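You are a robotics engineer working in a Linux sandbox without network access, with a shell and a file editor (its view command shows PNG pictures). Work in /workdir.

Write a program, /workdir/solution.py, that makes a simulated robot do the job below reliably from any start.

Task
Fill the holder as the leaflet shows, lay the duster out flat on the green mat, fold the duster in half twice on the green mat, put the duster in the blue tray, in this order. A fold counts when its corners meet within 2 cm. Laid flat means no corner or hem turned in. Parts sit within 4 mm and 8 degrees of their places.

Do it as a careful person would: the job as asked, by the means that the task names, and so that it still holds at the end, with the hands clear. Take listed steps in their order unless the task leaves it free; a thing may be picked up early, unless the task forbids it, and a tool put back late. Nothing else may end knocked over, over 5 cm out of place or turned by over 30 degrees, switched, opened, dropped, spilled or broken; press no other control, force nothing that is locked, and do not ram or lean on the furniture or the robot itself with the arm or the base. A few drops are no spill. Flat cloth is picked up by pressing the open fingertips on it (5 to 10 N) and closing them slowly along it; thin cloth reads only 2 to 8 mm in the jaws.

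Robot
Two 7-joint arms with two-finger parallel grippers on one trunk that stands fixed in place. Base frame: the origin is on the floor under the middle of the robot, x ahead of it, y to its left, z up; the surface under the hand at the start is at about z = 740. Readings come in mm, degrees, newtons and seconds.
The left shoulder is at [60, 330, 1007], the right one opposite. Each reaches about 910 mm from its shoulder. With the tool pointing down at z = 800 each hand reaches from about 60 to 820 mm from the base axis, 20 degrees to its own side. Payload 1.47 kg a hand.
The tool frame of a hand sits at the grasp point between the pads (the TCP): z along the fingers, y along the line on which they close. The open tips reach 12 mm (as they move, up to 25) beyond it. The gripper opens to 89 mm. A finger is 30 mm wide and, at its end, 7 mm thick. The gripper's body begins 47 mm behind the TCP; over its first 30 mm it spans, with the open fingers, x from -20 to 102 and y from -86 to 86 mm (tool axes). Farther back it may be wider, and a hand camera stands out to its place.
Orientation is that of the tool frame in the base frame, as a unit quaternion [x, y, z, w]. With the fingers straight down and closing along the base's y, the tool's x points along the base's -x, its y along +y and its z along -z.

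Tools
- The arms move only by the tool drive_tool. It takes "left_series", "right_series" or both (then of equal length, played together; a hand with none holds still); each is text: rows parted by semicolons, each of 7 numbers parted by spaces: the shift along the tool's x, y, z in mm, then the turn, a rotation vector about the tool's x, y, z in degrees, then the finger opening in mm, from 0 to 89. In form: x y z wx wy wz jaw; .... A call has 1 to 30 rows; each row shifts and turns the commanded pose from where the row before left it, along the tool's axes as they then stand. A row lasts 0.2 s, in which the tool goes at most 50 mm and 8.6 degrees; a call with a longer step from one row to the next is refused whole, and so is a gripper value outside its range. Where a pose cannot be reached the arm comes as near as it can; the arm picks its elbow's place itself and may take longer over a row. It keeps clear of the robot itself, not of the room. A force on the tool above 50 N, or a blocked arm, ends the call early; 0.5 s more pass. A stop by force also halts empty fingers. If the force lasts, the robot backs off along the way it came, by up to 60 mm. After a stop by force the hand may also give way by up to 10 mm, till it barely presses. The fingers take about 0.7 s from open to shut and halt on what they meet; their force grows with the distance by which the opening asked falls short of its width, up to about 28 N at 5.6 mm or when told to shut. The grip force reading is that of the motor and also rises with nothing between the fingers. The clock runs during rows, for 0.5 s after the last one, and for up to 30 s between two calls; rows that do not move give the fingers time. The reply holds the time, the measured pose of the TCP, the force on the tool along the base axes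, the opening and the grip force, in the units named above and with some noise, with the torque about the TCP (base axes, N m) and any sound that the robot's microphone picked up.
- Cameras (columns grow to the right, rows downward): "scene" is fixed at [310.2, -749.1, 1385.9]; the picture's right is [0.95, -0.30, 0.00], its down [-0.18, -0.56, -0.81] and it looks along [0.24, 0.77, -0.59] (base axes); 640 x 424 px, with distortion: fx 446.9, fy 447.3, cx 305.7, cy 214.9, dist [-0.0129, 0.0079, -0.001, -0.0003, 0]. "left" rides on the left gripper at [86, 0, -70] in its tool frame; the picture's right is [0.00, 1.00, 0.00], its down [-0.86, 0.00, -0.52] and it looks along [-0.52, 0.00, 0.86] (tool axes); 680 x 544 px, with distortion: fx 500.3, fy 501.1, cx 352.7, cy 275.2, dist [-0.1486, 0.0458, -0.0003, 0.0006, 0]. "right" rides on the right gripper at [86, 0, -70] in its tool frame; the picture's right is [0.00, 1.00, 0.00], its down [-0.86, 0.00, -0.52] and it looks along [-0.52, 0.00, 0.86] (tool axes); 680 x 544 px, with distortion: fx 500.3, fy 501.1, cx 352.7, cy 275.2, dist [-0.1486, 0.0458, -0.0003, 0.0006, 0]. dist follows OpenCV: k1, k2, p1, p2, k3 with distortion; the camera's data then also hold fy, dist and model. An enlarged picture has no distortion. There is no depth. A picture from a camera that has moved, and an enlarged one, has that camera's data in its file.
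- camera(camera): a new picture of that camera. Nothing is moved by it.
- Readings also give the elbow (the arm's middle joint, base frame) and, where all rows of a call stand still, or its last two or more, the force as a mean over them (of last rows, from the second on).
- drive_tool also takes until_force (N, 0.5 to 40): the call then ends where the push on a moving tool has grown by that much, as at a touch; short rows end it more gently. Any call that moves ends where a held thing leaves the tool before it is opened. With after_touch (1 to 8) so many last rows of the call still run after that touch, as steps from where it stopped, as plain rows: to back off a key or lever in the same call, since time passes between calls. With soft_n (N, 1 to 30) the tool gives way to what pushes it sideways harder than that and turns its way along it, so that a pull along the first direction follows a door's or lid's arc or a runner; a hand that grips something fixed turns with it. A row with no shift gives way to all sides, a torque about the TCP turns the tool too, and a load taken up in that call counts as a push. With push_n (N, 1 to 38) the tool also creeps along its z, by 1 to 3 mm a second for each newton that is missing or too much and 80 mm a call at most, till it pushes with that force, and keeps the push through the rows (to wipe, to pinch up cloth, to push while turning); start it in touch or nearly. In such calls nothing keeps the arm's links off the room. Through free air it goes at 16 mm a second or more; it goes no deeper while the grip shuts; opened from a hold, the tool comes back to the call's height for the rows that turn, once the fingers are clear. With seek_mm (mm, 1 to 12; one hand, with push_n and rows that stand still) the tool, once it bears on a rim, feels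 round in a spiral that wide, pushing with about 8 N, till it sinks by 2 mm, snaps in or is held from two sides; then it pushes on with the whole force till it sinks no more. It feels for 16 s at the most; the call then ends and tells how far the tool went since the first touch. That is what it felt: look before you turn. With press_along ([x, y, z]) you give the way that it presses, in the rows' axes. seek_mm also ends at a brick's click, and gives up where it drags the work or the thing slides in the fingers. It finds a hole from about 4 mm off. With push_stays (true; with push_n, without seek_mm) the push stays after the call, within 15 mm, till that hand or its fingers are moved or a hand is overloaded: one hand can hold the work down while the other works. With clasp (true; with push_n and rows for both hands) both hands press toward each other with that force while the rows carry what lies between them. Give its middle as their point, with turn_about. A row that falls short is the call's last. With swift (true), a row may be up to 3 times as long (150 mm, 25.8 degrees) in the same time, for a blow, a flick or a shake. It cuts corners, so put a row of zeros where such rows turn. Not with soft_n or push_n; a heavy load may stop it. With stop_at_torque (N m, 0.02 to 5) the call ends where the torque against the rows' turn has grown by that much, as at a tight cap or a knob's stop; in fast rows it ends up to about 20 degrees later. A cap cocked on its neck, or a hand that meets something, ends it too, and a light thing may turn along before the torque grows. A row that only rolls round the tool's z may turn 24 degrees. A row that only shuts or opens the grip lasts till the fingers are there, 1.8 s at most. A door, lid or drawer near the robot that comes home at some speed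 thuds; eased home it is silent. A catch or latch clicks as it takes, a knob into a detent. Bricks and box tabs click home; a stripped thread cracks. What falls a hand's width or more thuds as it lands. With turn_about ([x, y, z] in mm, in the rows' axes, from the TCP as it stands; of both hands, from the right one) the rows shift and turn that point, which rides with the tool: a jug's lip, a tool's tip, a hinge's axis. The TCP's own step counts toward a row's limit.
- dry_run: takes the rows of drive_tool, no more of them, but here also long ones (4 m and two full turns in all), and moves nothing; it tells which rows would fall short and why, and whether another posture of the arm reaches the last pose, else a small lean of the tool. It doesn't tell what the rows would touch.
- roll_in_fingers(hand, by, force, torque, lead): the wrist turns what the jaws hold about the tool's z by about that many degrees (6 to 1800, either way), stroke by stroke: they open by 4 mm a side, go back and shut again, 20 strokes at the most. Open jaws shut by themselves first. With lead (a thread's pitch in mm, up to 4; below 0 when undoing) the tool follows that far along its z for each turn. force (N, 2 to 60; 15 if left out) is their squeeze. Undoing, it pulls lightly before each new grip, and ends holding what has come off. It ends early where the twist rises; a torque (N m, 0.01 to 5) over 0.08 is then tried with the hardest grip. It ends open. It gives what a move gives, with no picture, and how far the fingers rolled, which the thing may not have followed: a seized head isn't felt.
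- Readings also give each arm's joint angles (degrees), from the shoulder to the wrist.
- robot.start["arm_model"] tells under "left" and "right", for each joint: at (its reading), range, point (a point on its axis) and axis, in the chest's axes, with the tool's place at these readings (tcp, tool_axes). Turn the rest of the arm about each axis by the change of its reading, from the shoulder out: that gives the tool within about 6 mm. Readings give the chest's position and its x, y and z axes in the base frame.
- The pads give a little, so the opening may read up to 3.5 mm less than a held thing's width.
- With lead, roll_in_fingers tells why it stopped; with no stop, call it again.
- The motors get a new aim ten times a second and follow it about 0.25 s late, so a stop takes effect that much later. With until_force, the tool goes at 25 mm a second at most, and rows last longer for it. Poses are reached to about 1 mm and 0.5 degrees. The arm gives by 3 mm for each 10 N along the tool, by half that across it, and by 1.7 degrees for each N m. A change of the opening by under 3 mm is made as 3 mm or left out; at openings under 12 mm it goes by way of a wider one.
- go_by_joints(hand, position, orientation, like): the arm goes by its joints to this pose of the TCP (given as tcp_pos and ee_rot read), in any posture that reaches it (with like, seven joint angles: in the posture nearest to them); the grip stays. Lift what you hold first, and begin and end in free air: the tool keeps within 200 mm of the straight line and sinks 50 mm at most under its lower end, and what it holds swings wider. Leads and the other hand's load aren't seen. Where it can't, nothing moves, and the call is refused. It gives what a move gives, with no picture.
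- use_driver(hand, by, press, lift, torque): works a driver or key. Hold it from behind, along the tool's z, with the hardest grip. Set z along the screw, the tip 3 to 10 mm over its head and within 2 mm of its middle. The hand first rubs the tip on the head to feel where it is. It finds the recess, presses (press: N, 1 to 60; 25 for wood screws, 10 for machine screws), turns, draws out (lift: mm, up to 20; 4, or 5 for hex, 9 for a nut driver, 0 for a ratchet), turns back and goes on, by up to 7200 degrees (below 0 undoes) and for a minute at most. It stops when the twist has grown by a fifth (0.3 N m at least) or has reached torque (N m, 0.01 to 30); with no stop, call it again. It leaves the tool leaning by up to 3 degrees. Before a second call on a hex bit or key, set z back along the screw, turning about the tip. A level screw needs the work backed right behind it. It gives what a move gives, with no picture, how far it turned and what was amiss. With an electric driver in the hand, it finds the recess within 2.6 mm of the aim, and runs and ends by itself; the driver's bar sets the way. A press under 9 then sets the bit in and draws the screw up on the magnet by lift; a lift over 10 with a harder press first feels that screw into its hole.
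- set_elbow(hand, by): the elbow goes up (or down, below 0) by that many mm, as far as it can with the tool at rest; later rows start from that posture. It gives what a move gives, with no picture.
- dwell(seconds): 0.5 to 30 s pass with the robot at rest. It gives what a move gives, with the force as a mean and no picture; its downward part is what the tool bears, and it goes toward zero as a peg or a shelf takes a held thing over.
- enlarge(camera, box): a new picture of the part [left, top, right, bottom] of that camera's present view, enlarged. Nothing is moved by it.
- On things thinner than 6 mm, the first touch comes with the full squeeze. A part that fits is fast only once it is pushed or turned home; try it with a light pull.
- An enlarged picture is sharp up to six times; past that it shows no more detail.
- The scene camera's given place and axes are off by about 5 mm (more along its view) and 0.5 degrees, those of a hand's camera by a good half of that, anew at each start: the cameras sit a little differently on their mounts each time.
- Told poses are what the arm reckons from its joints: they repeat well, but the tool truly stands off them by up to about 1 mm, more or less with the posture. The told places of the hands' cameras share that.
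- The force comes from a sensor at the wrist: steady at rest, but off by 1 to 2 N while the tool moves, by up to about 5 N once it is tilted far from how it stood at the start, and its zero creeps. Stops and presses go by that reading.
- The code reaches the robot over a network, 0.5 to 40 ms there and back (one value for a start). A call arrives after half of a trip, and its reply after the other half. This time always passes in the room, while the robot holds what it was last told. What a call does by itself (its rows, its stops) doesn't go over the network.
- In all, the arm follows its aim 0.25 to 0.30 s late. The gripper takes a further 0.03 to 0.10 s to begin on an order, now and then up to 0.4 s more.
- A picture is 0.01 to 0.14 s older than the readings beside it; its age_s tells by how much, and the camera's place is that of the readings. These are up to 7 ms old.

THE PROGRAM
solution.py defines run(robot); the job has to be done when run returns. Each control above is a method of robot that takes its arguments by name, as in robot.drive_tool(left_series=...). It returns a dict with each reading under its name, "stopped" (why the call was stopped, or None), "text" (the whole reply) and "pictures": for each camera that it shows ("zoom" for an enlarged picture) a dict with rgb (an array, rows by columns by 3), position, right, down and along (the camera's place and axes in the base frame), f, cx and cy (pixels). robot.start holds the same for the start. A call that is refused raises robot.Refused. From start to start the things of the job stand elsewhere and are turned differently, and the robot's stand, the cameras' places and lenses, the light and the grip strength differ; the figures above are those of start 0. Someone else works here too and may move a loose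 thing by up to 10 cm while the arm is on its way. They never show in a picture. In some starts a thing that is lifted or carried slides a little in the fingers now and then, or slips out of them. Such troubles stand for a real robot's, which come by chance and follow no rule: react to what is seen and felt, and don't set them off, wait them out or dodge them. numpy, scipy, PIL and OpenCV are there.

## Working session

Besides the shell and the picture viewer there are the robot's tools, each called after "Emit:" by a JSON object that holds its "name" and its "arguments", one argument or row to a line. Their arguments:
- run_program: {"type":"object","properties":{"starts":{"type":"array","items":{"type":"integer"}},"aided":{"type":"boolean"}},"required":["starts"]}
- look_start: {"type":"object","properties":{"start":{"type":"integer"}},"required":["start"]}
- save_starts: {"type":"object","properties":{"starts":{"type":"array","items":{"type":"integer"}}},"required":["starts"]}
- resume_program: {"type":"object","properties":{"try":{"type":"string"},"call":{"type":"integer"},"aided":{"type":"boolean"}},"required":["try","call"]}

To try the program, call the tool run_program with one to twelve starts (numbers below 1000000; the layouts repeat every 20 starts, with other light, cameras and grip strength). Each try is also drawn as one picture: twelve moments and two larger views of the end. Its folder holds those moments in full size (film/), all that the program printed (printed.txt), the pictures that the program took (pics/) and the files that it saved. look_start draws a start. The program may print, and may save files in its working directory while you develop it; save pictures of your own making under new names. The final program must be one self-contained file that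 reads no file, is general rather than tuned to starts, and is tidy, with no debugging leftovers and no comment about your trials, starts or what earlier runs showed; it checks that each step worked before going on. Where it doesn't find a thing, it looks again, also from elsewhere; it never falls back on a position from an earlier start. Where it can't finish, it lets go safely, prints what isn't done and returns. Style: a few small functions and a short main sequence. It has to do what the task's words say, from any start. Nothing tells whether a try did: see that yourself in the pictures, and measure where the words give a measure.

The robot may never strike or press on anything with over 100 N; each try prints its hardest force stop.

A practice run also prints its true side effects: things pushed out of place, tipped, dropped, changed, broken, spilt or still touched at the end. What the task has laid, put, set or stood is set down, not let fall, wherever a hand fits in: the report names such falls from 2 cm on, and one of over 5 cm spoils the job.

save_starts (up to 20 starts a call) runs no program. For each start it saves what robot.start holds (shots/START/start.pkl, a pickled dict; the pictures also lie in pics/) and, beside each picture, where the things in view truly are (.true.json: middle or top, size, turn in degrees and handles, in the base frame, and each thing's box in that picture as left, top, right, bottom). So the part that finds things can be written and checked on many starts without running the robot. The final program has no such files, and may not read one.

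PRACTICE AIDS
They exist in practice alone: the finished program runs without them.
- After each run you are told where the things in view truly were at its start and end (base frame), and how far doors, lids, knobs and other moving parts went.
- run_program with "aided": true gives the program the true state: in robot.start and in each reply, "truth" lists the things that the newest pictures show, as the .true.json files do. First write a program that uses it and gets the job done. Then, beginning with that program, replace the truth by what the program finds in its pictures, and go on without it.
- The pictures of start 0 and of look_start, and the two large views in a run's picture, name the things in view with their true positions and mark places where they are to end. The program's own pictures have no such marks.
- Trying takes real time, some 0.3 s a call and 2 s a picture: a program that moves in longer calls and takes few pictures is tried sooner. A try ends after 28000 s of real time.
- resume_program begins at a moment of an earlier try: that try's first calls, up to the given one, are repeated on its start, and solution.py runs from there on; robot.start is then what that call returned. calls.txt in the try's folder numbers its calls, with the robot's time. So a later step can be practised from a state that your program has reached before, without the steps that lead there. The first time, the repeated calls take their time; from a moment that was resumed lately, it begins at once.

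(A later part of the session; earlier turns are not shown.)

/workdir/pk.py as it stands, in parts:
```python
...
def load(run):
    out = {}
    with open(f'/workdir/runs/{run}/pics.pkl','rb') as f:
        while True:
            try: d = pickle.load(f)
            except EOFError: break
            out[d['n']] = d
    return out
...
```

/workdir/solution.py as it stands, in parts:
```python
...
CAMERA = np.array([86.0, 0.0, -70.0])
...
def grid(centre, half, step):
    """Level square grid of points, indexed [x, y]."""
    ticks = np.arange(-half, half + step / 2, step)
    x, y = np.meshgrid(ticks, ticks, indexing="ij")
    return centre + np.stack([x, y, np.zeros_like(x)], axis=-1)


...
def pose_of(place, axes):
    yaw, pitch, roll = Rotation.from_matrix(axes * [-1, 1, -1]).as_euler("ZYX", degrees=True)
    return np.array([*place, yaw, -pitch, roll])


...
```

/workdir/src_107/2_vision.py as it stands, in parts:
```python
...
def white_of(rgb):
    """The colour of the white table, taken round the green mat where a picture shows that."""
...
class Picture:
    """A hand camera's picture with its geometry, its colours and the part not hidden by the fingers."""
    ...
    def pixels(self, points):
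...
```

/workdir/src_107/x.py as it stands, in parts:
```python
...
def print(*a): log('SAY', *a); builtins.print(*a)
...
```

Emit:
{"name": "run_program", "arguments": {
  "starts": [305,306,307,308,309,310,311,312,313,314]
}}

```text
start 305: the program ran to its end; ended at 4052 s after 1772 calls; force stops 0; side effects: none; picture: runs/107_start305/film.png
truly, at the start (base frame, mm): wooden holder middle [708.0, -115.0, 753.0], turned -90.0 degrees; spray bottle middle [499.0, -270.0, 799.0], turned -20.0 degrees; glue stick middle [641.0, -125.0, 786.0], turned -109.0 degrees; grease pot middle [543.0, -6.0, 766.0], turned -28.0 degrees; oil bottle middle [392.0, -138.0, 791.0], turned -173.0 degrees; nozzle tube middle [492.0, -158.0, 774.0], turned 109.0 degrees; duster middle [493.0, 168.0, 757.0], its own corners [[597.0, 199.0, 741.0], [546.0, 137.0, 764.0], [402.0, 113.0, 741.0], [440.0, 248.0, 741.0]], 26% lying open; green mat top [497.0, -148.0, 742.0], turned -90.0 degrees; blue tray top [455.0, -442.0, 744.0], turned -84.0 degrees; blue tray middle [455.0, -442.0, 751.0], turned -84.0 degrees
truly, at the end (base frame, mm): wooden holder middle [708.0, -115.0, 753.0], turned -90.0 degrees; spray bottle middle [708.0, -23.0, 806.0], turned -41.0 degrees; glue stick middle [708.0, -68.0, 793.0], turned -38.0 degrees; grease pot middle [709.0, -119.0, 773.0], turned -6.0 degrees; oil bottle middle [709.0, -170.0, 798.0], turned -83.0 degrees; nozzle tube middle [709.0, -211.0, 781.0], turned -153.0 degrees; duster middle [475.0, -169.0, 748.0], its own corners [[323.0, -176.0, 746.0], [524.0, -127.0, 763.0], [610.0, -82.0, 757.0], [354.0, -80.0, 746.0]], 58% lying open; green mat top [497.0, -148.0, 742.0], turned -90.0 degrees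; blue tray top [455.0, -442.0, 744.0], turned -84.0 degrees; blue tray middle [455.0, -442.0, 751.0], turned -84.0 degrees
Not done (out of time): lay the duster flat, fold it once, fold it twice, put it in the tray.

start 306: the program ran to its end; ended at 4098 s after 1828 calls; force stops 2, the hardest at 50 N; side effects: none; picture: runs/107_start306/film.png
truly, at the start (base frame, mm): wooden holder middle [690.0, -190.0, 755.0], turned 118.0 degrees; spray bottle middle [652.0, 50.0, 799.0], turned -73.0 degrees; glue stick middle [434.0, -146.0, 786.0], turned -84.0 degrees; grease pot middle [517.0, -125.0, 766.0], turned 130.0 degrees; oil bottle middle [532.0, -191.0, 791.0], turned 27.0 degrees; nozzle tube middle [500.0, 81.0, 774.0], turned -56.0 degrees; duster middle [437.0, 279.0, 758.0], its own corners [[526.0, 344.0, 745.0], [500.0, 270.0, 761.0], [356.0, 197.0, 742.0], [407.0, 342.0, 741.0]], 23% lying open; green mat top [497.0, -48.0, 742.0], turned -90.0 degrees; blue tray top [456.0, -364.0, 744.0], turned -91.0 degrees; blue tray middle [456.0, -364.0, 751.0], turned -91.0 degrees
truly, at the end (base frame, mm): wooden holder middle [690.0, -190.0, 755.0], turned 118.0 degrees; spray bottle middle [735.0, -272.0, 807.0], turned -91.0 degrees; glue stick middle [714.0, -231.0, 794.0], turned 152.0 degrees; grease pot middle [687.0, -188.0, 775.0], turned 40.0 degrees; oil bottle middle [664.0, -141.0, 800.0], turned -81.0 degrees; nozzle tube middle [645.0, -104.0, 783.0], turned -162.0 degrees; duster middle [479.0, 18.0, 749.0], its own corners [[481.0, 66.0, 743.0], [390.0, -24.0, 750.0], [522.0, -37.0, 762.0], [492.0, 95.0, 747.0]], 24% lying open; green mat top [497.0, -48.0, 742.0], turned -90.0 degrees; blue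 tray top [492.0, 42.0, 760.0], turned 111.0 degrees
Not done (out of time): lay the duster flat, fold it once, fold it twice, put it in the tray.

start 307: the program ran to its end; ended at 62 s after 61 calls; force stops 0; side effects: none; picture: runs/107_start307/film.png
truly, at the start (base frame, mm): wooden holder middle [558.0, 95.0, 755.0], turned -83.0 degrees; spray bottle middle [392.0, -102.0, 799.0], turned -12.0 degrees; glue stick middle [318.0, -52.0, 786.0], turned 144.0 degrees; grease pot middle [339.0, 52.0, 766.0], turned -101.0 degrees; oil bottle middle [433.0, -170.0, 791.0], turned -95.0 degrees; nozzle tube middle [532.0, -134.0, 774.0], turned -4.0 degrees; duster middle [359.0, 206.0, 758.0], its own corners [[463.0, 247.0, 741.0], [430.0, 183.0, 755.0], [283.0, 197.0, 742.0], [284.0, 265.0, 748.0]], 23% lying open; green mat top [397.0, -98.0, 742.0], turned -90.0 degrees; blue tray top [430.0, -371.0, 744.0], turned -89.0 degrees; blue tray middle [430.0, -371.0, 751.0], turned -89.0 degrees; leaflet middle [753.0, -104.0, 873.0], turned -89.0 degrees
truly, at the end (base frame, mm): wooden holder middle [558.0, 95.0, 755.0], turned -83.0 degrees; spray bottle middle [392.0, -102.0, 799.0], turned -12.0 degrees; glue stick middle [318.0, -52.0, 786.0], turned 144.0 degrees; grease pot middle [339.0, 52.0, 766.0], turned -101.0 degrees; oil bottle middle [433.0, -170.0, 791.0], turned -95.0 degrees; nozzle tube middle [532.0, -134.0, 774.0], turned -4.0 degrees; duster middle [359.0, 206.0, 758.0], its own corners [[463.0, 247.0, 741.0], [430.0, 183.0, 755.0], [283.0, 197.0, 742.0], [284.0, 265.0, 748.0]], 23% lying open; green mat top [397.0, -98.0, 742.0], turned -90.0 degrees; blue tray top [430.0, -371.0, 744.0], turned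 -89.0 degrees; blue tray middle [430.0, -371.0, 751.0], turned -89.0 degrees
Not done (the green mat was not found): fill the holder, lay the duster flat, fold it once, fold it twice, put it in the tray.

start 308: the program ran to its end; ended at 4168 s after 1927 calls; force stops 0; side effects: none; picture: runs/107_start308/film.png
truly, at the start (base frame, mm): wooden holder middle [639.0, 127.0, 755.0], turned 120.0 degrees; spray bottle middle [491.0, -40.0, 799.0], turned 121.0 degrees; glue stick middle [359.0, 94.0, 786.0], turned 10.0 degrees; grease pot middle [468.0, 77.0, 766.0], turned 24.0 degrees; oil bottle middle [432.0, -119.0, 791.0], turned 177.0 degrees; nozzle tube middle [590.0, -138.0, 774.0], turned -81.0 degrees; duster middle [400.0, 218.0, 760.0], its own corners [[506.0, 270.0, 744.0], [470.0, 199.0, 761.0], [308.0, 176.0, 743.0], [311.0, 267.0, 749.0]], 25% lying open; green mat top [447.0, 2.0, 742.0], turned -90.0 degrees; blue tray top [525.0, -293.0, 744.0], turned -85.0 degrees; blue tray middle [525.0, -293.0, 751.0], turned -85.0 degrees
truly, at the end (base frame, mm): wooden holder middle [638.0, 127.0, 755.0], turned 119.0 degrees; spray bottle middle [685.0, 46.0, 807.0], turned 132.0 degrees; glue stick middle [663.0, 85.0, 794.0], turned -50.0 degrees; grease pot middle [637.0, 130.0, 775.0], turned 34.0 degrees; oil bottle middle [612.0, 177.0, 800.0], turned -163.0 degrees; nozzle tube middle [592.0, 212.0, 783.0], turned -101.0 degrees; duster middle [369.0, 4.0, 748.0], its own corners [[330.0, 100.0, 750.0], [321.0, 94.0, 743.0], [312.0, 56.0, 743.0], [334.0, 60.0, 743.0]], 28% lying open; green mat top [447.0, 2.0, 742.0], turned -90.0 degrees; blue tray top [525.0, -293.0, 744.0], turned -85.0 degrees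; blue tray middle [525.0, -293.0, 751.0], turned -85.0 degrees
Not done (out of time): fold it twice, put it in the tray.

start 309: the program ran to its end; ended at 4269 s after 1957 calls; force stops 1, the hardest at 50 N; side effects: none; picture: runs/107_start309/film.png
truly, at the start (base frame, mm): wooden holder middle [745.0, -141.0, 755.0], turned 102.0 degrees; spray bottle middle [504.0, 182.0, 799.0], turned -51.0 degrees; glue stick middle [477.0, -7.0, 786.0], turned -138.0 degrees; grease pot middle [543.0, -89.0, 766.0], turned 85.0 degrees; oil bottle middle [581.0, 118.0, 791.0], turned 139.0 degrees; nozzle tube middle [543.0, 47.0, 774.0], turned -145.0 degrees; duster middle [529.0, 362.0, 760.0], its own corners [[630.0, 409.0, 754.0], [583.0, 338.0, 770.0], [446.0, 305.0, 742.0], [484.0, 437.0, 741.0]], 24% lying open; green mat top [547.0, 52.0, 742.0], turned -90.0 degrees; blue tray top [523.0, -245.0, 744.0], turned -90.0 degrees; blue tray middle [523.0, -245.0, 751.0], turned -90.0 degrees
truly, at the end (base frame, mm): wooden holder middle [745.0, -141.0, 755.0], turned 101.0 degrees; spray bottle middle [764.0, -232.0, 807.0], turned -91.0 degrees; glue stick middle [754.0, -187.0, 794.0], turned 106.0 degrees; grease pot middle [745.0, -139.0, 774.0], turned 126.0 degrees; oil bottle middle [736.0, -86.0, 800.0], turned 180.0 degrees; nozzle tube middle [728.0, -46.0, 783.0], turned -127.0 degrees; duster middle [524.0, 46.0, 745.0], its own corners [[613.0, -70.0, 777.0], [415.0, -97.0, 743.0], [390.0, 158.0, 743.0], [623.0, 174.0, 762.0]], 83% lying open; green mat top [547.0, 52.0, 742.0], turned -90.0 degrees; blue tray top [523.0, -245.0, 744.0], turned -90.0 degrees; blue tray middle [523.0, -245.0, 751.0], turned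 -90.0 degrees
Not done (out of time): lay the duster flat, fold it once, fold it twice, put it in the tray.

start 310: the program ran to its end; ended at 4132 s after 1829 calls; force stops 1, the hardest at 50 N; side effects: none; picture: runs/107_start310/film.png
truly, at the start (base frame, mm): wooden holder middle [657.0, 242.0, 755.0], turned 90.0 degrees; spray bottle middle [544.0, 29.0, 799.0], turned -5.0 degrees; glue stick middle [601.0, -8.0, 786.0], turned -28.0 degrees; grease pot middle [539.0, -52.0, 766.0], turned 179.0 degrees; oil bottle middle [701.0, -61.0, 791.0], turned 166.0 degrees; nozzle tube middle [586.0, 90.0, 774.0], turned -108.0 degrees; duster middle [490.0, 299.0, 756.0], its own corners [[583.0, 331.0, 741.0], [540.0, 268.0, 769.0], [398.0, 242.0, 741.0], [433.0, 376.0, 742.0]], 26% lying open; green mat top [547.0, 52.0, 742.0], turned -90.0 degrees; blue tray top [521.0, -259.0, 744.0], turned -94.0 degrees; blue tray middle [521.0, -259.0, 751.0], turned -94.0 degrees
truly, at the end (base frame, mm): wooden holder middle [680.0, 242.0, 755.0], turned 90.0 degrees; spray bottle middle [680.0, 151.0, 809.0], turned 14.0 degrees; glue stick middle [680.0, 197.0, 795.0], turned -89.0 degrees; grease pot middle [679.0, 246.0, 775.0], turned 168.0 degrees; oil bottle middle [681.0, 298.0, 799.0], turned -95.0 degrees; nozzle tube middle [681.0, 340.0, 781.0], turned -158.0 degrees; duster middle [448.0, 129.0, 755.0], its own corners [[439.0, 27.0, 740.0], [458.0, 44.0, 744.0], [503.0, 254.0, 741.0], [459.0, 162.0, 748.0]], 26% lying open; green mat top [547.0, 52.0, 742.0], turned -90.0 degrees; blue tray top [521.0, -259.0, 744.0], turned -94.0 degrees; blue tray middle [521.0, -259.0, 751.0], turned -94.0 degrees
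Not done (out of time): lay the duster flat, fold it once, fold it twice, put it in the tray.

start 311: the program ran to its end; ended at 1176 s after 543 calls; force stops 0; side effects: none; picture: runs/107_start311/film.png
truly, at the start (base frame, mm): wooden holder middle [635.0, -68.0, 755.0], turned 79.0 degrees; spray bottle middle [449.0, -106.0, 799.0], turned 159.0 degrees; glue stick middle [520.0, -19.0, 786.0], turned -121.0 degrees; grease pot middle [459.0, -209.0, 766.0], turned -167.0 degrees; oil bottle middle [356.0, -137.0, 791.0], turned 180.0 degrees; nozzle tube middle [361.0, -195.0, 774.0], turned 28.0 degrees; duster middle [374.0, 212.0, 758.0], its own corners [[481.0, 246.0, 742.0], [426.0, 178.0, 769.0], [281.0, 175.0, 742.0], [311.0, 282.0, 747.0]], 25% lying open; green mat top [447.0, -98.0, 742.0], turned -90.0 degrees; blue tray top [433.0, -379.0, 744.0], turned -88.0 degrees; blue tray middle [433.0, -379.0, 751.0], turned -88.0 degrees
truly, at the end (base frame, mm): wooden holder middle [635.0, -67.0, 755.0], turned 78.0 degrees; spray bottle middle [618.0, -156.0, 808.0], turned 110.0 degrees; glue stick middle [627.0, -114.0, 795.0], turned -71.0 degrees; grease pot middle [636.0, -65.0, 774.0], turned -149.0 degrees; oil bottle middle [648.0, -11.0, 799.0], turned 148.0 degrees; nozzle tube middle [655.0, 29.0, 782.0], turned -4.0 degrees; duster middle [438.0, -389.0, 749.0], its own corners [[376.0, -320.0, 754.0], [378.0, -325.0, 755.0], [388.0, -314.0, 752.0], [374.0, -319.0, 752.0]], 27% lying open; green mat top [447.0, -98.0, 742.0], turned -90.0 degrees; blue tray top [433.0, -379.0, 744.0], turned -88.0 degrees; blue tray middle [433.0, -379.0, 751.0], turned -88.0 degrees
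All done.

start 312: the program ran to its end; ended at 3518 s after 1540 calls; force stops 0; side effects: none; picture: runs/107_start312/film.png
truly, at the start (base frame, mm): wooden holder middle [727.0, 61.0, 755.0], turned 67.0 degrees; spray bottle middle [549.0, -97.0, 799.0], turned -25.0 degrees; glue stick middle [420.0, -143.0, 786.0], turned -91.0 degrees; grease pot middle [517.0, -5.0, 766.0], turned 117.0 degrees; oil bottle middle [440.0, -17.0, 791.0], turned 105.0 degrees; nozzle tube middle [606.0, -124.0, 774.0], turned -112.0 degrees; duster middle [511.0, 262.0, 757.0], its own corners [[600.0, 311.0, 741.0], [558.0, 234.0, 769.0], [426.0, 171.0, 741.0], [447.0, 327.0, 750.0]], 25% lying open; green mat top [547.0, -98.0, 742.0], turned -90.0 degrees; blue tray top [505.0, -395.0, 744.0], turned -89.0 degrees; blue tray middle [505.0, -395.0, 751.0], turned -89.0 degrees
truly, at the end (base frame, mm): wooden holder middle [727.0, 61.0, 755.0], turned 67.0 degrees; spray bottle middle [691.0, -25.0, 809.0], turned -85.0 degrees; glue stick middle [710.0, 17.0, 795.0], turned -115.0 degrees; grease pot middle [728.0, 64.0, 775.0], turned 48.0 degrees; oil bottle middle [750.0, 111.0, 799.0], turned -137.0 degrees; nozzle tube middle [767.0, 150.0, 782.0], turned -141.0 degrees; duster middle [503.0, -403.0, 749.0], its own corners [[446.0, -341.0, 766.0], [441.0, -340.0, 762.0], [439.0, -333.0, 752.0], [446.0, -328.0, 745.0]], 27% lying open; green mat top [547.0, -98.0, 742.0], turned -90.0 degrees; blue tray top [505.0, -395.0, 744.0], turned -89.0 degrees; blue tray middle [505.0, -395.0, 751.0], turned -89.0 degrees
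All done.

start 313: the program ran to its end; ended at 4054 s after 1789 calls; force stops 0; side effects: none; picture: runs/107_start313/film.png
truly, at the start (base frame, mm): wooden holder middle [580.0, -41.0, 755.0], turned 47.0 degrees; spray bottle middle [363.0, -95.0, 799.0], turned 16.0 degrees; glue stick middle [439.0, 118.0, 786.0], turned -61.0 degrees; grease pot middle [511.0, 182.0, 766.0], turned -85.0 degrees; oil bottle middle [335.0, 90.0, 791.0], turned -101.0 degrees; nozzle tube middle [289.0, 94.0, 774.0], turned 67.0 degrees; duster middle [347.0, 359.0, 756.0], its own corners [[447.0, 404.0, 741.0], [406.0, 342.0, 767.0], [254.0, 318.0, 741.0], [267.0, 414.0, 753.0]], 24% lying open; green mat top [397.0, 52.0, 742.0], turned -90.0 degrees; blue tray top [347.0, -249.0, 744.0], turned -84.0 degrees; blue tray middle [347.0, -249.0, 751.0], turned -84.0 degrees; leaflet middle [814.0, 25.0, 873.0], turned -90.0 degrees
truly, at the end (base frame, mm): wooden holder middle [580.0, -41.0, 755.0], turned 47.0 degrees; spray bottle middle [520.0, -108.0, 809.0], turned 63.0 degrees; glue stick middle [549.0, -75.0, 795.0], turned -60.0 degrees; grease pot middle [584.0, -38.0, 775.0], turned -85.0 degrees; duster middle [373.0, 94.0, 744.0], its own corners [[238.0, -43.0, 744.0], [492.0, -33.0, 754.0], [486.0, 231.0, 754.0], [242.0, 223.0, 742.0]], 94% lying open; green mat top [397.0, 52.0, 742.0], turned -90.0 degrees; blue tray top [347.0, -249.0, 744.0], turned -84.0 degrees; blue tray middle [347.0, -249.0, 751.0], turned -84.0 degrees; teal t-shirt middle [454.0, -709.0, 775.0], its own corners (two of the hem, then the upper outer ends) [[374.0, -704.0, 742.0], [449.0, -686.0, 741.0], [471.0, -807.0, 741.0], [394.0, -636.0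, 743.0]], the middle of its top edge [546.0, -761.0, 742.0], 17% lying open
Not done (out of time): lay the duster flat, fold it once, fold it twice, put it in the tray.

start 314: the program ran to its end; ended at 3997 s after 1802 calls; force stops 7, the hardest at 50 N; side effects: none; picture: runs/107_start314/film.png
truly, at the start (base frame, mm): wooden holder middle [630.0, -93.0, 755.0], turned 108.0 degrees; spray bottle middle [517.0, 56.0, 799.0], turned -180.0 degrees; glue stick middle [533.0, -66.0, 786.0], turned 7.0 degrees; grease pot middle [475.0, -12.0, 766.0], turned 19.0 degrees; oil bottle middle [363.0, -170.0, 791.0], turned -173.0 degrees; nozzle tube middle [346.0, 28.0, 774.0], turned 127.0 degrees; duster middle [413.0, 307.0, 757.0], its own corners [[494.0, 334.0, 741.0], [489.0, 272.0, 765.0], [296.0, 252.0, 741.0], [363.0, 386.0, 744.0]], 24% lying open; green mat top [447.0, -48.0, 742.0], turned -90.0 degrees; blue tray top [408.0, -331.0, 744.0], turned -80.0 degrees; blue tray middle [408.0, -331.0, 751.0], turned -80.0 degrees
truly, at the end (base frame, mm): wooden holder middle [630.0, -93.0, 755.0], turned 108.0 degrees; spray bottle middle [661.0, -180.0, 807.0], turned 150.0 degrees; glue stick middle [647.0, -139.0, 794.0], turned 7.0 degrees; grease pot middle [629.0, -91.0, 775.0], turned 49.0 degrees; oil bottle middle [615.0, -40.0, 800.0], turned 167.0 degrees; nozzle tube middle [601.0, 0.0, 783.0], turned 159.0 degrees; duster middle [266.0, -102.0, 667.0], its own corners [[260.0, -32.0, 508.0], [277.0, -186.0, 635.0], [341.0, -104.0, 745.0], [265.0, -162.0, 644.0]], 14% lying open; green mat top [447.0, -48.0, 742.0], turned -90.0 degrees; blue tray top [393.0, -221.0, 746.0], turned -36.0 degrees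; blue tray middle [393.0, -221.0, 753.0], turned -36.0 degrees
Not done (out of time): lay the duster flat, fold it once, fold it twice, put it in the tray.
```

```bash
cd /workdir; for d in runs/*_start3[01][0-9]; do echo "$d: $(cat $d/printed.txt) $(tail -1 $d/calls.txt)"; done
```

```text
runs/107_start305: Not done (out of time): lay the duster flat, fold it once, fold it twice, put it in the tray. 1772 4052.0 s drive_tool
runs/107_start306: Not done (out of time): lay the duster flat, fold it once, fold it twice, put it in the tray. 1828 4097.9 s drive_tool
runs/107_start307: Not done (the green mat was not found): fill the holder, lay the duster flat, fold it once, fold it twice, put it in the tray. 61 62.3 s drive_tool
runs/107_start308: Not done (out of time): fold it twice, put it in the tray. 1927 4168.5 s drive_tool
runs/107_start309: Not done (out of time): lay the duster flat, fold it once, fold it twice, put it in the tray. 1957 4268.8 s drive_tool
runs/107_start310: Not done (out of time): lay the duster flat, fold it once, fold it twice, put it in the tray. 1829 4131.6 s drive_tool
runs/107_start311: All done. 543 1175.7 s drive_tool
runs/107_start312: All done. 1540 3518.3 s drive_tool
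runs/107_start313: Not done (out of time): lay the duster flat, fold it once, fold it twice, put it in the tray. 1789 4054.3 s drive_tool
runs/107_start314: Not done (out of time): lay the duster flat, fold it once, fold it twice, put it in the tray. 1801 3997.1 s drive_tool
```

```bash
cd /workdir && nproc; sed -n 1,292p src/2_vision.py | awk '/^def white_of/,/^def sample/' | head -90; grep -n "mat was not found" -B16 -A6 src/[24]_*.py | cut -d- -f3- ; grep -n "def see_mat" -A14 src/2_vision.py; grep -n "def fit_flat" -A32 src/2_vision.py; grep -n "def find_flat" -A22 src/2_vision.py; ls runs/107_start307/pics | head -8; cat runs/107_start307/pics/$(ls runs/107_start307/pics | grep json | tail -1); ls runs/107_start306/film; python3 mont.py v/a.jpg 2 950 runs/107_start306/film.png runs/107_start314/film.png runs/107_start311/film.png runs/107_start312/film.png
```

```text
2
def white_of(rgb):
    """The colour of the white table, taken round the green mat where a picture shows that."""
    red, green, blue = np.moveaxis(cv2.blur(rgb, (5, 5)).astype(float), -1, 0)
    pale = (green > 100) & (green < 250) & (red > 0.93 * green) & (blue > 0.68 * red) & (blue < 1.04 * red)
    mat = ndimage.minimum_filter((green > 1.15 * red) & (green > 1.1 * blue), 15)
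    for chosen in (pale & ndimage.maximum_filter(mat, 121), pale):
        if chosen.sum() > 500:
            dim = chosen & (red <= max(248, np.quantile(red[chosen], 0.1)))
            shares = [np.median(red[dim] / green[dim]), 1, np.quantile(blue[chosen] / green[chosen], 0.6)]
            return np.median(green[chosen]) * np.array(shares)
    return np.full(3, 170.0)


def balanced(rgb, white, burnt):
    """A picture divided by its white, with burnt-out channels made good from the others."""
    red, green, blue = np.moveaxis(rgb / white, -1, 0)
    green = green + burnt[..., 1] * np.maximum(blue - green, 0.7 * (green - blue))
    red = red + burnt[..., 0] * np.maximum(green + 0.25 * (green - blue) - red, 0)
    return cv2.GaussianBlur(np.dstack([red, green, blue]).astype(np.float32), (0, 0), 0.8)


def colour_maps(rgb, glare):
    """How well each pixel of a balanced picture matches each named colour, from 0 to 1."""
    hue, sat, val = np.moveaxis(cv2.cvtColor(rgb, cv2.COLOR_RGB2HSV), -1, 0)

    def near(middle, spread):
        return ramp(np.abs(wrap(hue - middle)), spread + 10, spread)

    timber = near(45, 13) * ramp(sat, 0.1, 0.16) * ramp(sat, 0.42, 0.32) * val
    brightest = np.maximum(cv2.dilate(np.maximum(timber, glare * val), np.ones((31, 31))), 0.4)
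    return {
        "white": ramp(sat, 0.32, 0.2) * ramp(val, 0.25, 0.45),
        "black": ramp(sat * val, 0.16, 0.07) * (0.3 * ramp(val, 1.1, 0.8) + 0.7 * ramp(val, 0.6, 0.3)),
        "cream": near(60, 30) * ramp(sat, 0.5, 0.38) * ramp(val, 0.15, 0.3),
        "red": near(0, 12) * ramp(sat, 0.15, 0.35),
        "yellow": near(46, 14) * ramp(sat, 0.33, 0.5),
        "green": near(135, 12) * ramp(sat, 0.38, 0.54),
        "mat": near(147, 18) * ramp(sat, 0.1, 0.22),
        "blue": near(216, 12) * ramp(sat, 0.1, 0.28) * ramp(val, 0.2, 0.45),
        "purple": near(259, 14) * ramp(sat, 0.2, 0.36),
        "wood": np.maximum(ramp(timber / brightest, 0.6, 0.9), 0.65 * glare),
    }


class Picture:
    """A hand camera's picture with its geometry, its colours and the part not hidden by the fingers."""

    def __init__(self, shot, white, pose, jaw):
        self.eye = np.array(shot["position"])
        self.axes = np.array([shot["right"], shot["down"], shot["along"]])
        self.focal = np.array([shot["f"], shot.get("fy", shot["f"])])
        self.middle = np.array([shot["cx"], shot["cy"]])
        self.dist = np.array(shot.get("dist", np.zeros(5)), float)
        burnt = ramp(cv2.blur(shot["rgb"].astype(np.float32), (3, 3)), 248, 253)
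        self.rgb = balanced(shot["rgb"], white, burnt)
        self.colours = colour_maps(self.rgb, burnt[..., 1])
        self.clear = np.ones(self.rgb.shape[:2], np.float32)
        for box in finger_boxes(jaw):
            corners = self.pixels(pose[:3] + box_points(box, 100) @ tool_axes(pose).T)
            hull = cv2.convexHull(corners.astype(np.int32))
            cv2.fillConvexPoly(self.clear, hull, 0)
            cv2.polylines(self.clear, [hull], True, 0, 24)

    def pixels(self, points):
        local = (points - self.eye) @ self.axes.T
        depth = np.maximum(local[..., 2], 1e-3)
        x, y = np.clip(local[..., 0] / depth, -2, 2), np.clip(local[..., 1] / depth, -2, 2)
        k1, k2, p1, p2, k3 = self.dist
        r2 = x * x + y * y
        gain = 1 + r2 * (k1 + r2 * (k2 + r2 * k3))
        bent = [x * gain + 2 * p1 * x * y + p2 * (r2 + 2 * x * x), y * gain + 2 * p2 * x * y + p1 * (r2 + 2 * y * y)]
        return np.stack(bent, axis=-1) * self.focal + self.middle

    def on_level(self, point, z):
        """Where the line of sight through a point meets the height z."""
        return self.eye + (point - self.eye) * (z - self.eye[2]) / (point[2] - self.eye[2])


def sample(image, pixels):
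        points = grid(at_height(self.mat.centre, MAT_Z + 15), 540, 6)
        match, _ = colour_at(pictures, "yellow", points)
        self.heap = points[ndimage.binary_opening(match > 0.6, iterations=3)] + 15 * UP


def survey(arms, table):
    """Find the mat, the tray, the holder and the loose parts, from as many places as it takes."""
    pictures = []
    arms.untwist()
    if table.mat is None:
        for x in (520, 400, 640):
            pictures += arms.look_with_both(np.array([x, 0, 0]), 550)
            table.mat = table.see_square(pictures, "mat", MAT_SIZE, MAT_Z)
            if table.mat:
                break
        else:
src/4_holder.py:95:            raise Unfinished("the green mat was not found")
    for ahead, height, apart in ((30, 470, 160), (130, 500, 200), (-40, 500, 260), (60, 550, 330)):
        pictures = pictures[-2:] + arms.look_with_both(table.mat.centre + [ahead, 0, 0], height, apart)
        table.see_tray(pictures)
        table.see_heap(pictures)
        missing = [part.name for part in PARTS if part not in table.seated
                   and not table.see_part(pictures, part, table.spots(table.mat.centre, 420))]
169:def fit_flat(pictures, colour, flat, holes=(), lift=0.2, reaches=(8, 4, 2)):
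170-    """Refine a rectangle on its edges; give it and the share of edges that agree."""
171-    corners = corners_of(Flat(np.zeros(3), 0, flat.size))
172-    points, outward = [], []
173-    for a, b in zip(corners, np.roll(corners, -1, axis=0)):
174-        points.append(np.linspace(a, b, int(length(b - a) / 3))[1:-1])
175-        outward.append(np.tile(unit(np.cross(b - a, UP)), (len(points[-1]), 1)))
176-    for along, radius in holes:
177-        outward.append(-ring(UP, 48))
178-        points.append([along, 0, 0] - radius * outward[-1])
179-    points, outward = np.vstack(points), np.vstack(outward)
180-
181-    def place(change, model):
182-        turn = Rotation.from_euler("z", flat.yaw + change[3], degrees=True)
183-        return flat.centre + change[:3] + turn.apply(model)
184-
185-    def outline(picture, change):
186-        normals = picture.pixels(place(change, points + outward)) - picture.pixels(place(change, points))
187-        return points, unit(normals), np.full(len(points), colour)
188-
189-    change, share = fit_edges(pictures, outline, place, np.array([20, 20, lift, 10]), reaches)
190-    return Flat(flat.centre + change[:3], flat.yaw + change[3], flat.size), share
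191-
192-
193-def holes_of(parts):
194-    return [(part.hole, part.radius + HOLE_PLAY) for part in parts]
195-
196-
197-def part_scores(pictures, part, feet, axis):
198-    """How well the pictures show the part with its foot at each of these places, from 0 to 1."""
199-    around = ring(axis, 12)
200-    top = part.bands[-1]
201-    faces = [band + (False,) for band in part.bands] + [(top[1], top[1], top[3], 0, top[4], False)]
146:def find_flat(pictures, colour, size, centre, half, yaws, holes=(), rim=np.inf):
147-    """The rectangle of a size, with a rim of a colour, that fits best round a centre, and its score from 0 to 1."""
148-    step = 3
149-    pad = int((np.hypot(*size) / 2 + 30) / step)
150-    points = grid(centre, half + pad * step, step)
151-    match, seen = colour_at(pictures, colour, points)
152-    evidence = ((2 * match - 1) * seen).astype(np.float32)
153-    patch = grid(np.zeros(3), pad * step, step)
154-    best = (None, -1)
155-    for yaw in yaws:
156-        gap = outside(Flat(np.zeros(3), yaw, size), patch)
157-        body, rest = (gap < 0) & (gap > -rim), (gap > 6) & (gap < 22)
158-        for along, radius in holes:
159-            hole = length(patch - along * heading(yaw)) < radius
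160-            body, rest = body & ~hole, rest + 4 * hole
161-        kernel = (0.55 * body / body.sum() - 0.45 * rest / rest.sum()).astype(np.float32)
162-        score = cv2.filter2D(evidence, -1, kernel, borderType=cv2.BORDER_CONSTANT)[pad:-pad, pad:-pad]
163-        index = np.unravel_index(np.argmax(score), score.shape)
164-        if score[index] > best[1]:
165-            best = (Flat(points[pad:, pad:][index], yaw, size), score[index])
166-    return best
167-
168-
000_left.json
000_left.png
000_right.json
000_right.png
000_scene.json
000_scene.png
004_left.json
004_left.png
{"position": [640.5, -192.9, 1289.0], "right": [0.0001, -1.0, 0.0005], "down": [-1.0, -0.0001, 0.0014], "along": [-0.0014, -0.0005, -1.0], "f": 500.3, "cx": 352.7, "cy": 275.2, "fy": 501.1, "dist": [-0.1486, 0.0458, -0.0003, 0.0006, 0], "model": "radial", "age_s": 0.027}00_0s.png
01_83s.png
02_170s.png
03_366s.png
04_721s.png
05_990s.png
06_1503s.png
07_2057s.png
08_2669s.png
09_3116s.png
10_3645s.png
11_4098s.png
```

View /workdir/v/a.jpg

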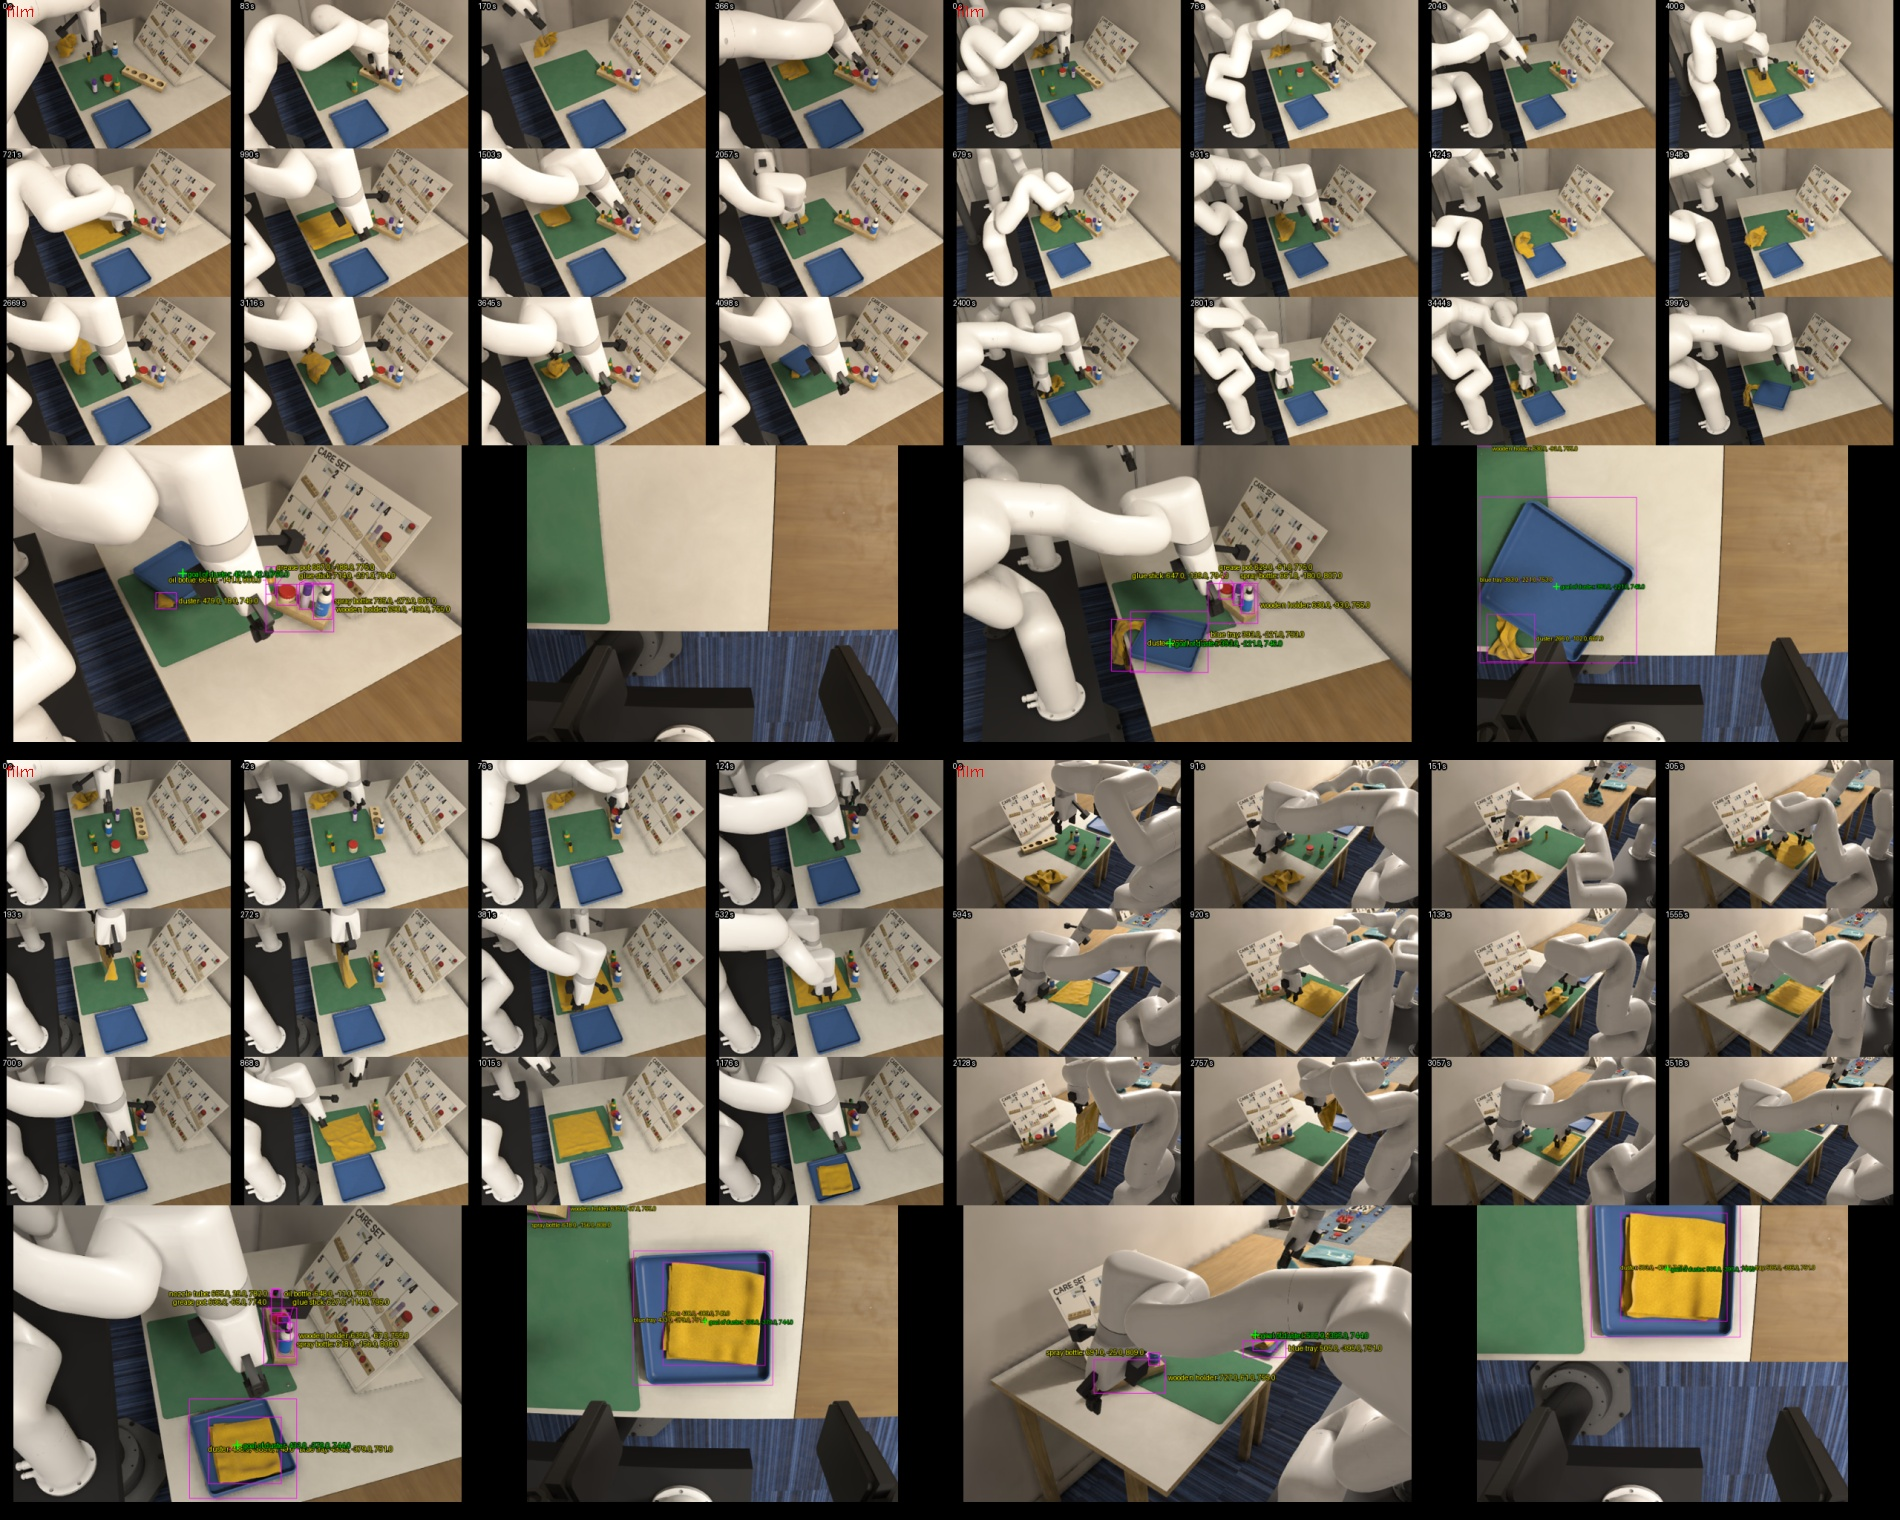

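```bash
cd /workdir && grep -n "def see_square" -A22 src/2_vision.py; grep -n "def obstacles" -A12 src/2_vision.py; cat > ld.py <<'E'
import json,glob,cv2,numpy as np
from solution import *
def shot(f):
    s=json.load(open(f[:-4]+'.json')); s['rgb']=cv2.imread(f)[:,:,::-1].copy(); return s
def pic(f,white):
    s=shot(f); cam=np.array([s['right'],s['down'],s['along']]); tc=np.array([[0,1,0],[-.857,0,-.515],[-.515,0,.857]])
    R=Rotation.from_matrix(cam.T@tc).as_matrix(); h=f.split('_')[-1][:-4]
    if h not in white: white[h]=white_of(s['rgb'])
    return Picture(s,white[h],pose_of(np.array(s['position'])-R@CAMERA,R),89)
def files(st): return sorted([f for f in glob.glob(f'runs/107_start{st}/pics/*.png') if 'scene' not in f and '/000_' not in f],key=lambda f:int(f.split('/')[-1].split('_')[0]))
E
python3 - <<'E'
from ld import *
fs=files(307)[:6]; w={}; P=[pic(f,w) for f in fs]; print(fs,w)
for p in P:
    pts=grid(np.array([397,-98,742.]),150,15); px=p.pixels(pts).reshape(-1,2).astype(int); px=px[(px>0).all(1)&(px<[680,400]).all(1)]
    if len(px): print(np.median(cv2.cvtColor(p.rgb,cv2.COLOR_RGB2HSV)[px[:,1],px[:,0]],axis=0), np.median(p.colours['mat'][px[:,1],px[:,0]]))
im=np.vstack([np.hstack([cv2.imread(f) for f in fs[:4]]),np.hstack([np.dstack([p.colours['mat']*255]*3) for p in P[:4]]).astype(np.uint8)])
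cv2.imwrite('v/a.jpg',cv2.resize(im,None,fx=.55,fy=.55))
out=[]
for st in (306,314):
    fs=files(st); print(st,len(fs))
    for f in fs[-30:]:
        i=cv2.resize(cv2.imread(f),(190,152)); cv2.putText(i,f.split('/')[-1][:6],(2,12),0,.45,(0,0,255)); out.append(i)
cv2.imwrite('v/b.jpg',np.vstack([np.hstack(out[k:k+10]) for k in range(0,60,10)]))
E
```

```text
['runs/107_start307/pics/004_left.png', 'runs/107_start307/pics/005_right.png', 'runs/107_start307/pics/007_left.png', 'runs/107_start307/pics/008_right.png', 'runs/107_start307/pics/010_left.png', 'runs/107_start307/pics/011_right.png'] {'left': array([224.94392523, 213.        , 194.47826087]), 'right': array([174.79768786, 180.        , 147.44680851])}
[146.49168     0.3633059   0.6512845] 1.0
[176.59088     0.4360096   0.6418197] 0.0
[146.83867     0.3636759   0.664569 ] 1.0
[177.18912     0.4342177   0.6810855] 0.0
[145.7889       0.34053946   0.6566969 ] 1.0
[177.03398      0.41856715   0.769973  ] 0.0
306 282
314 267
```

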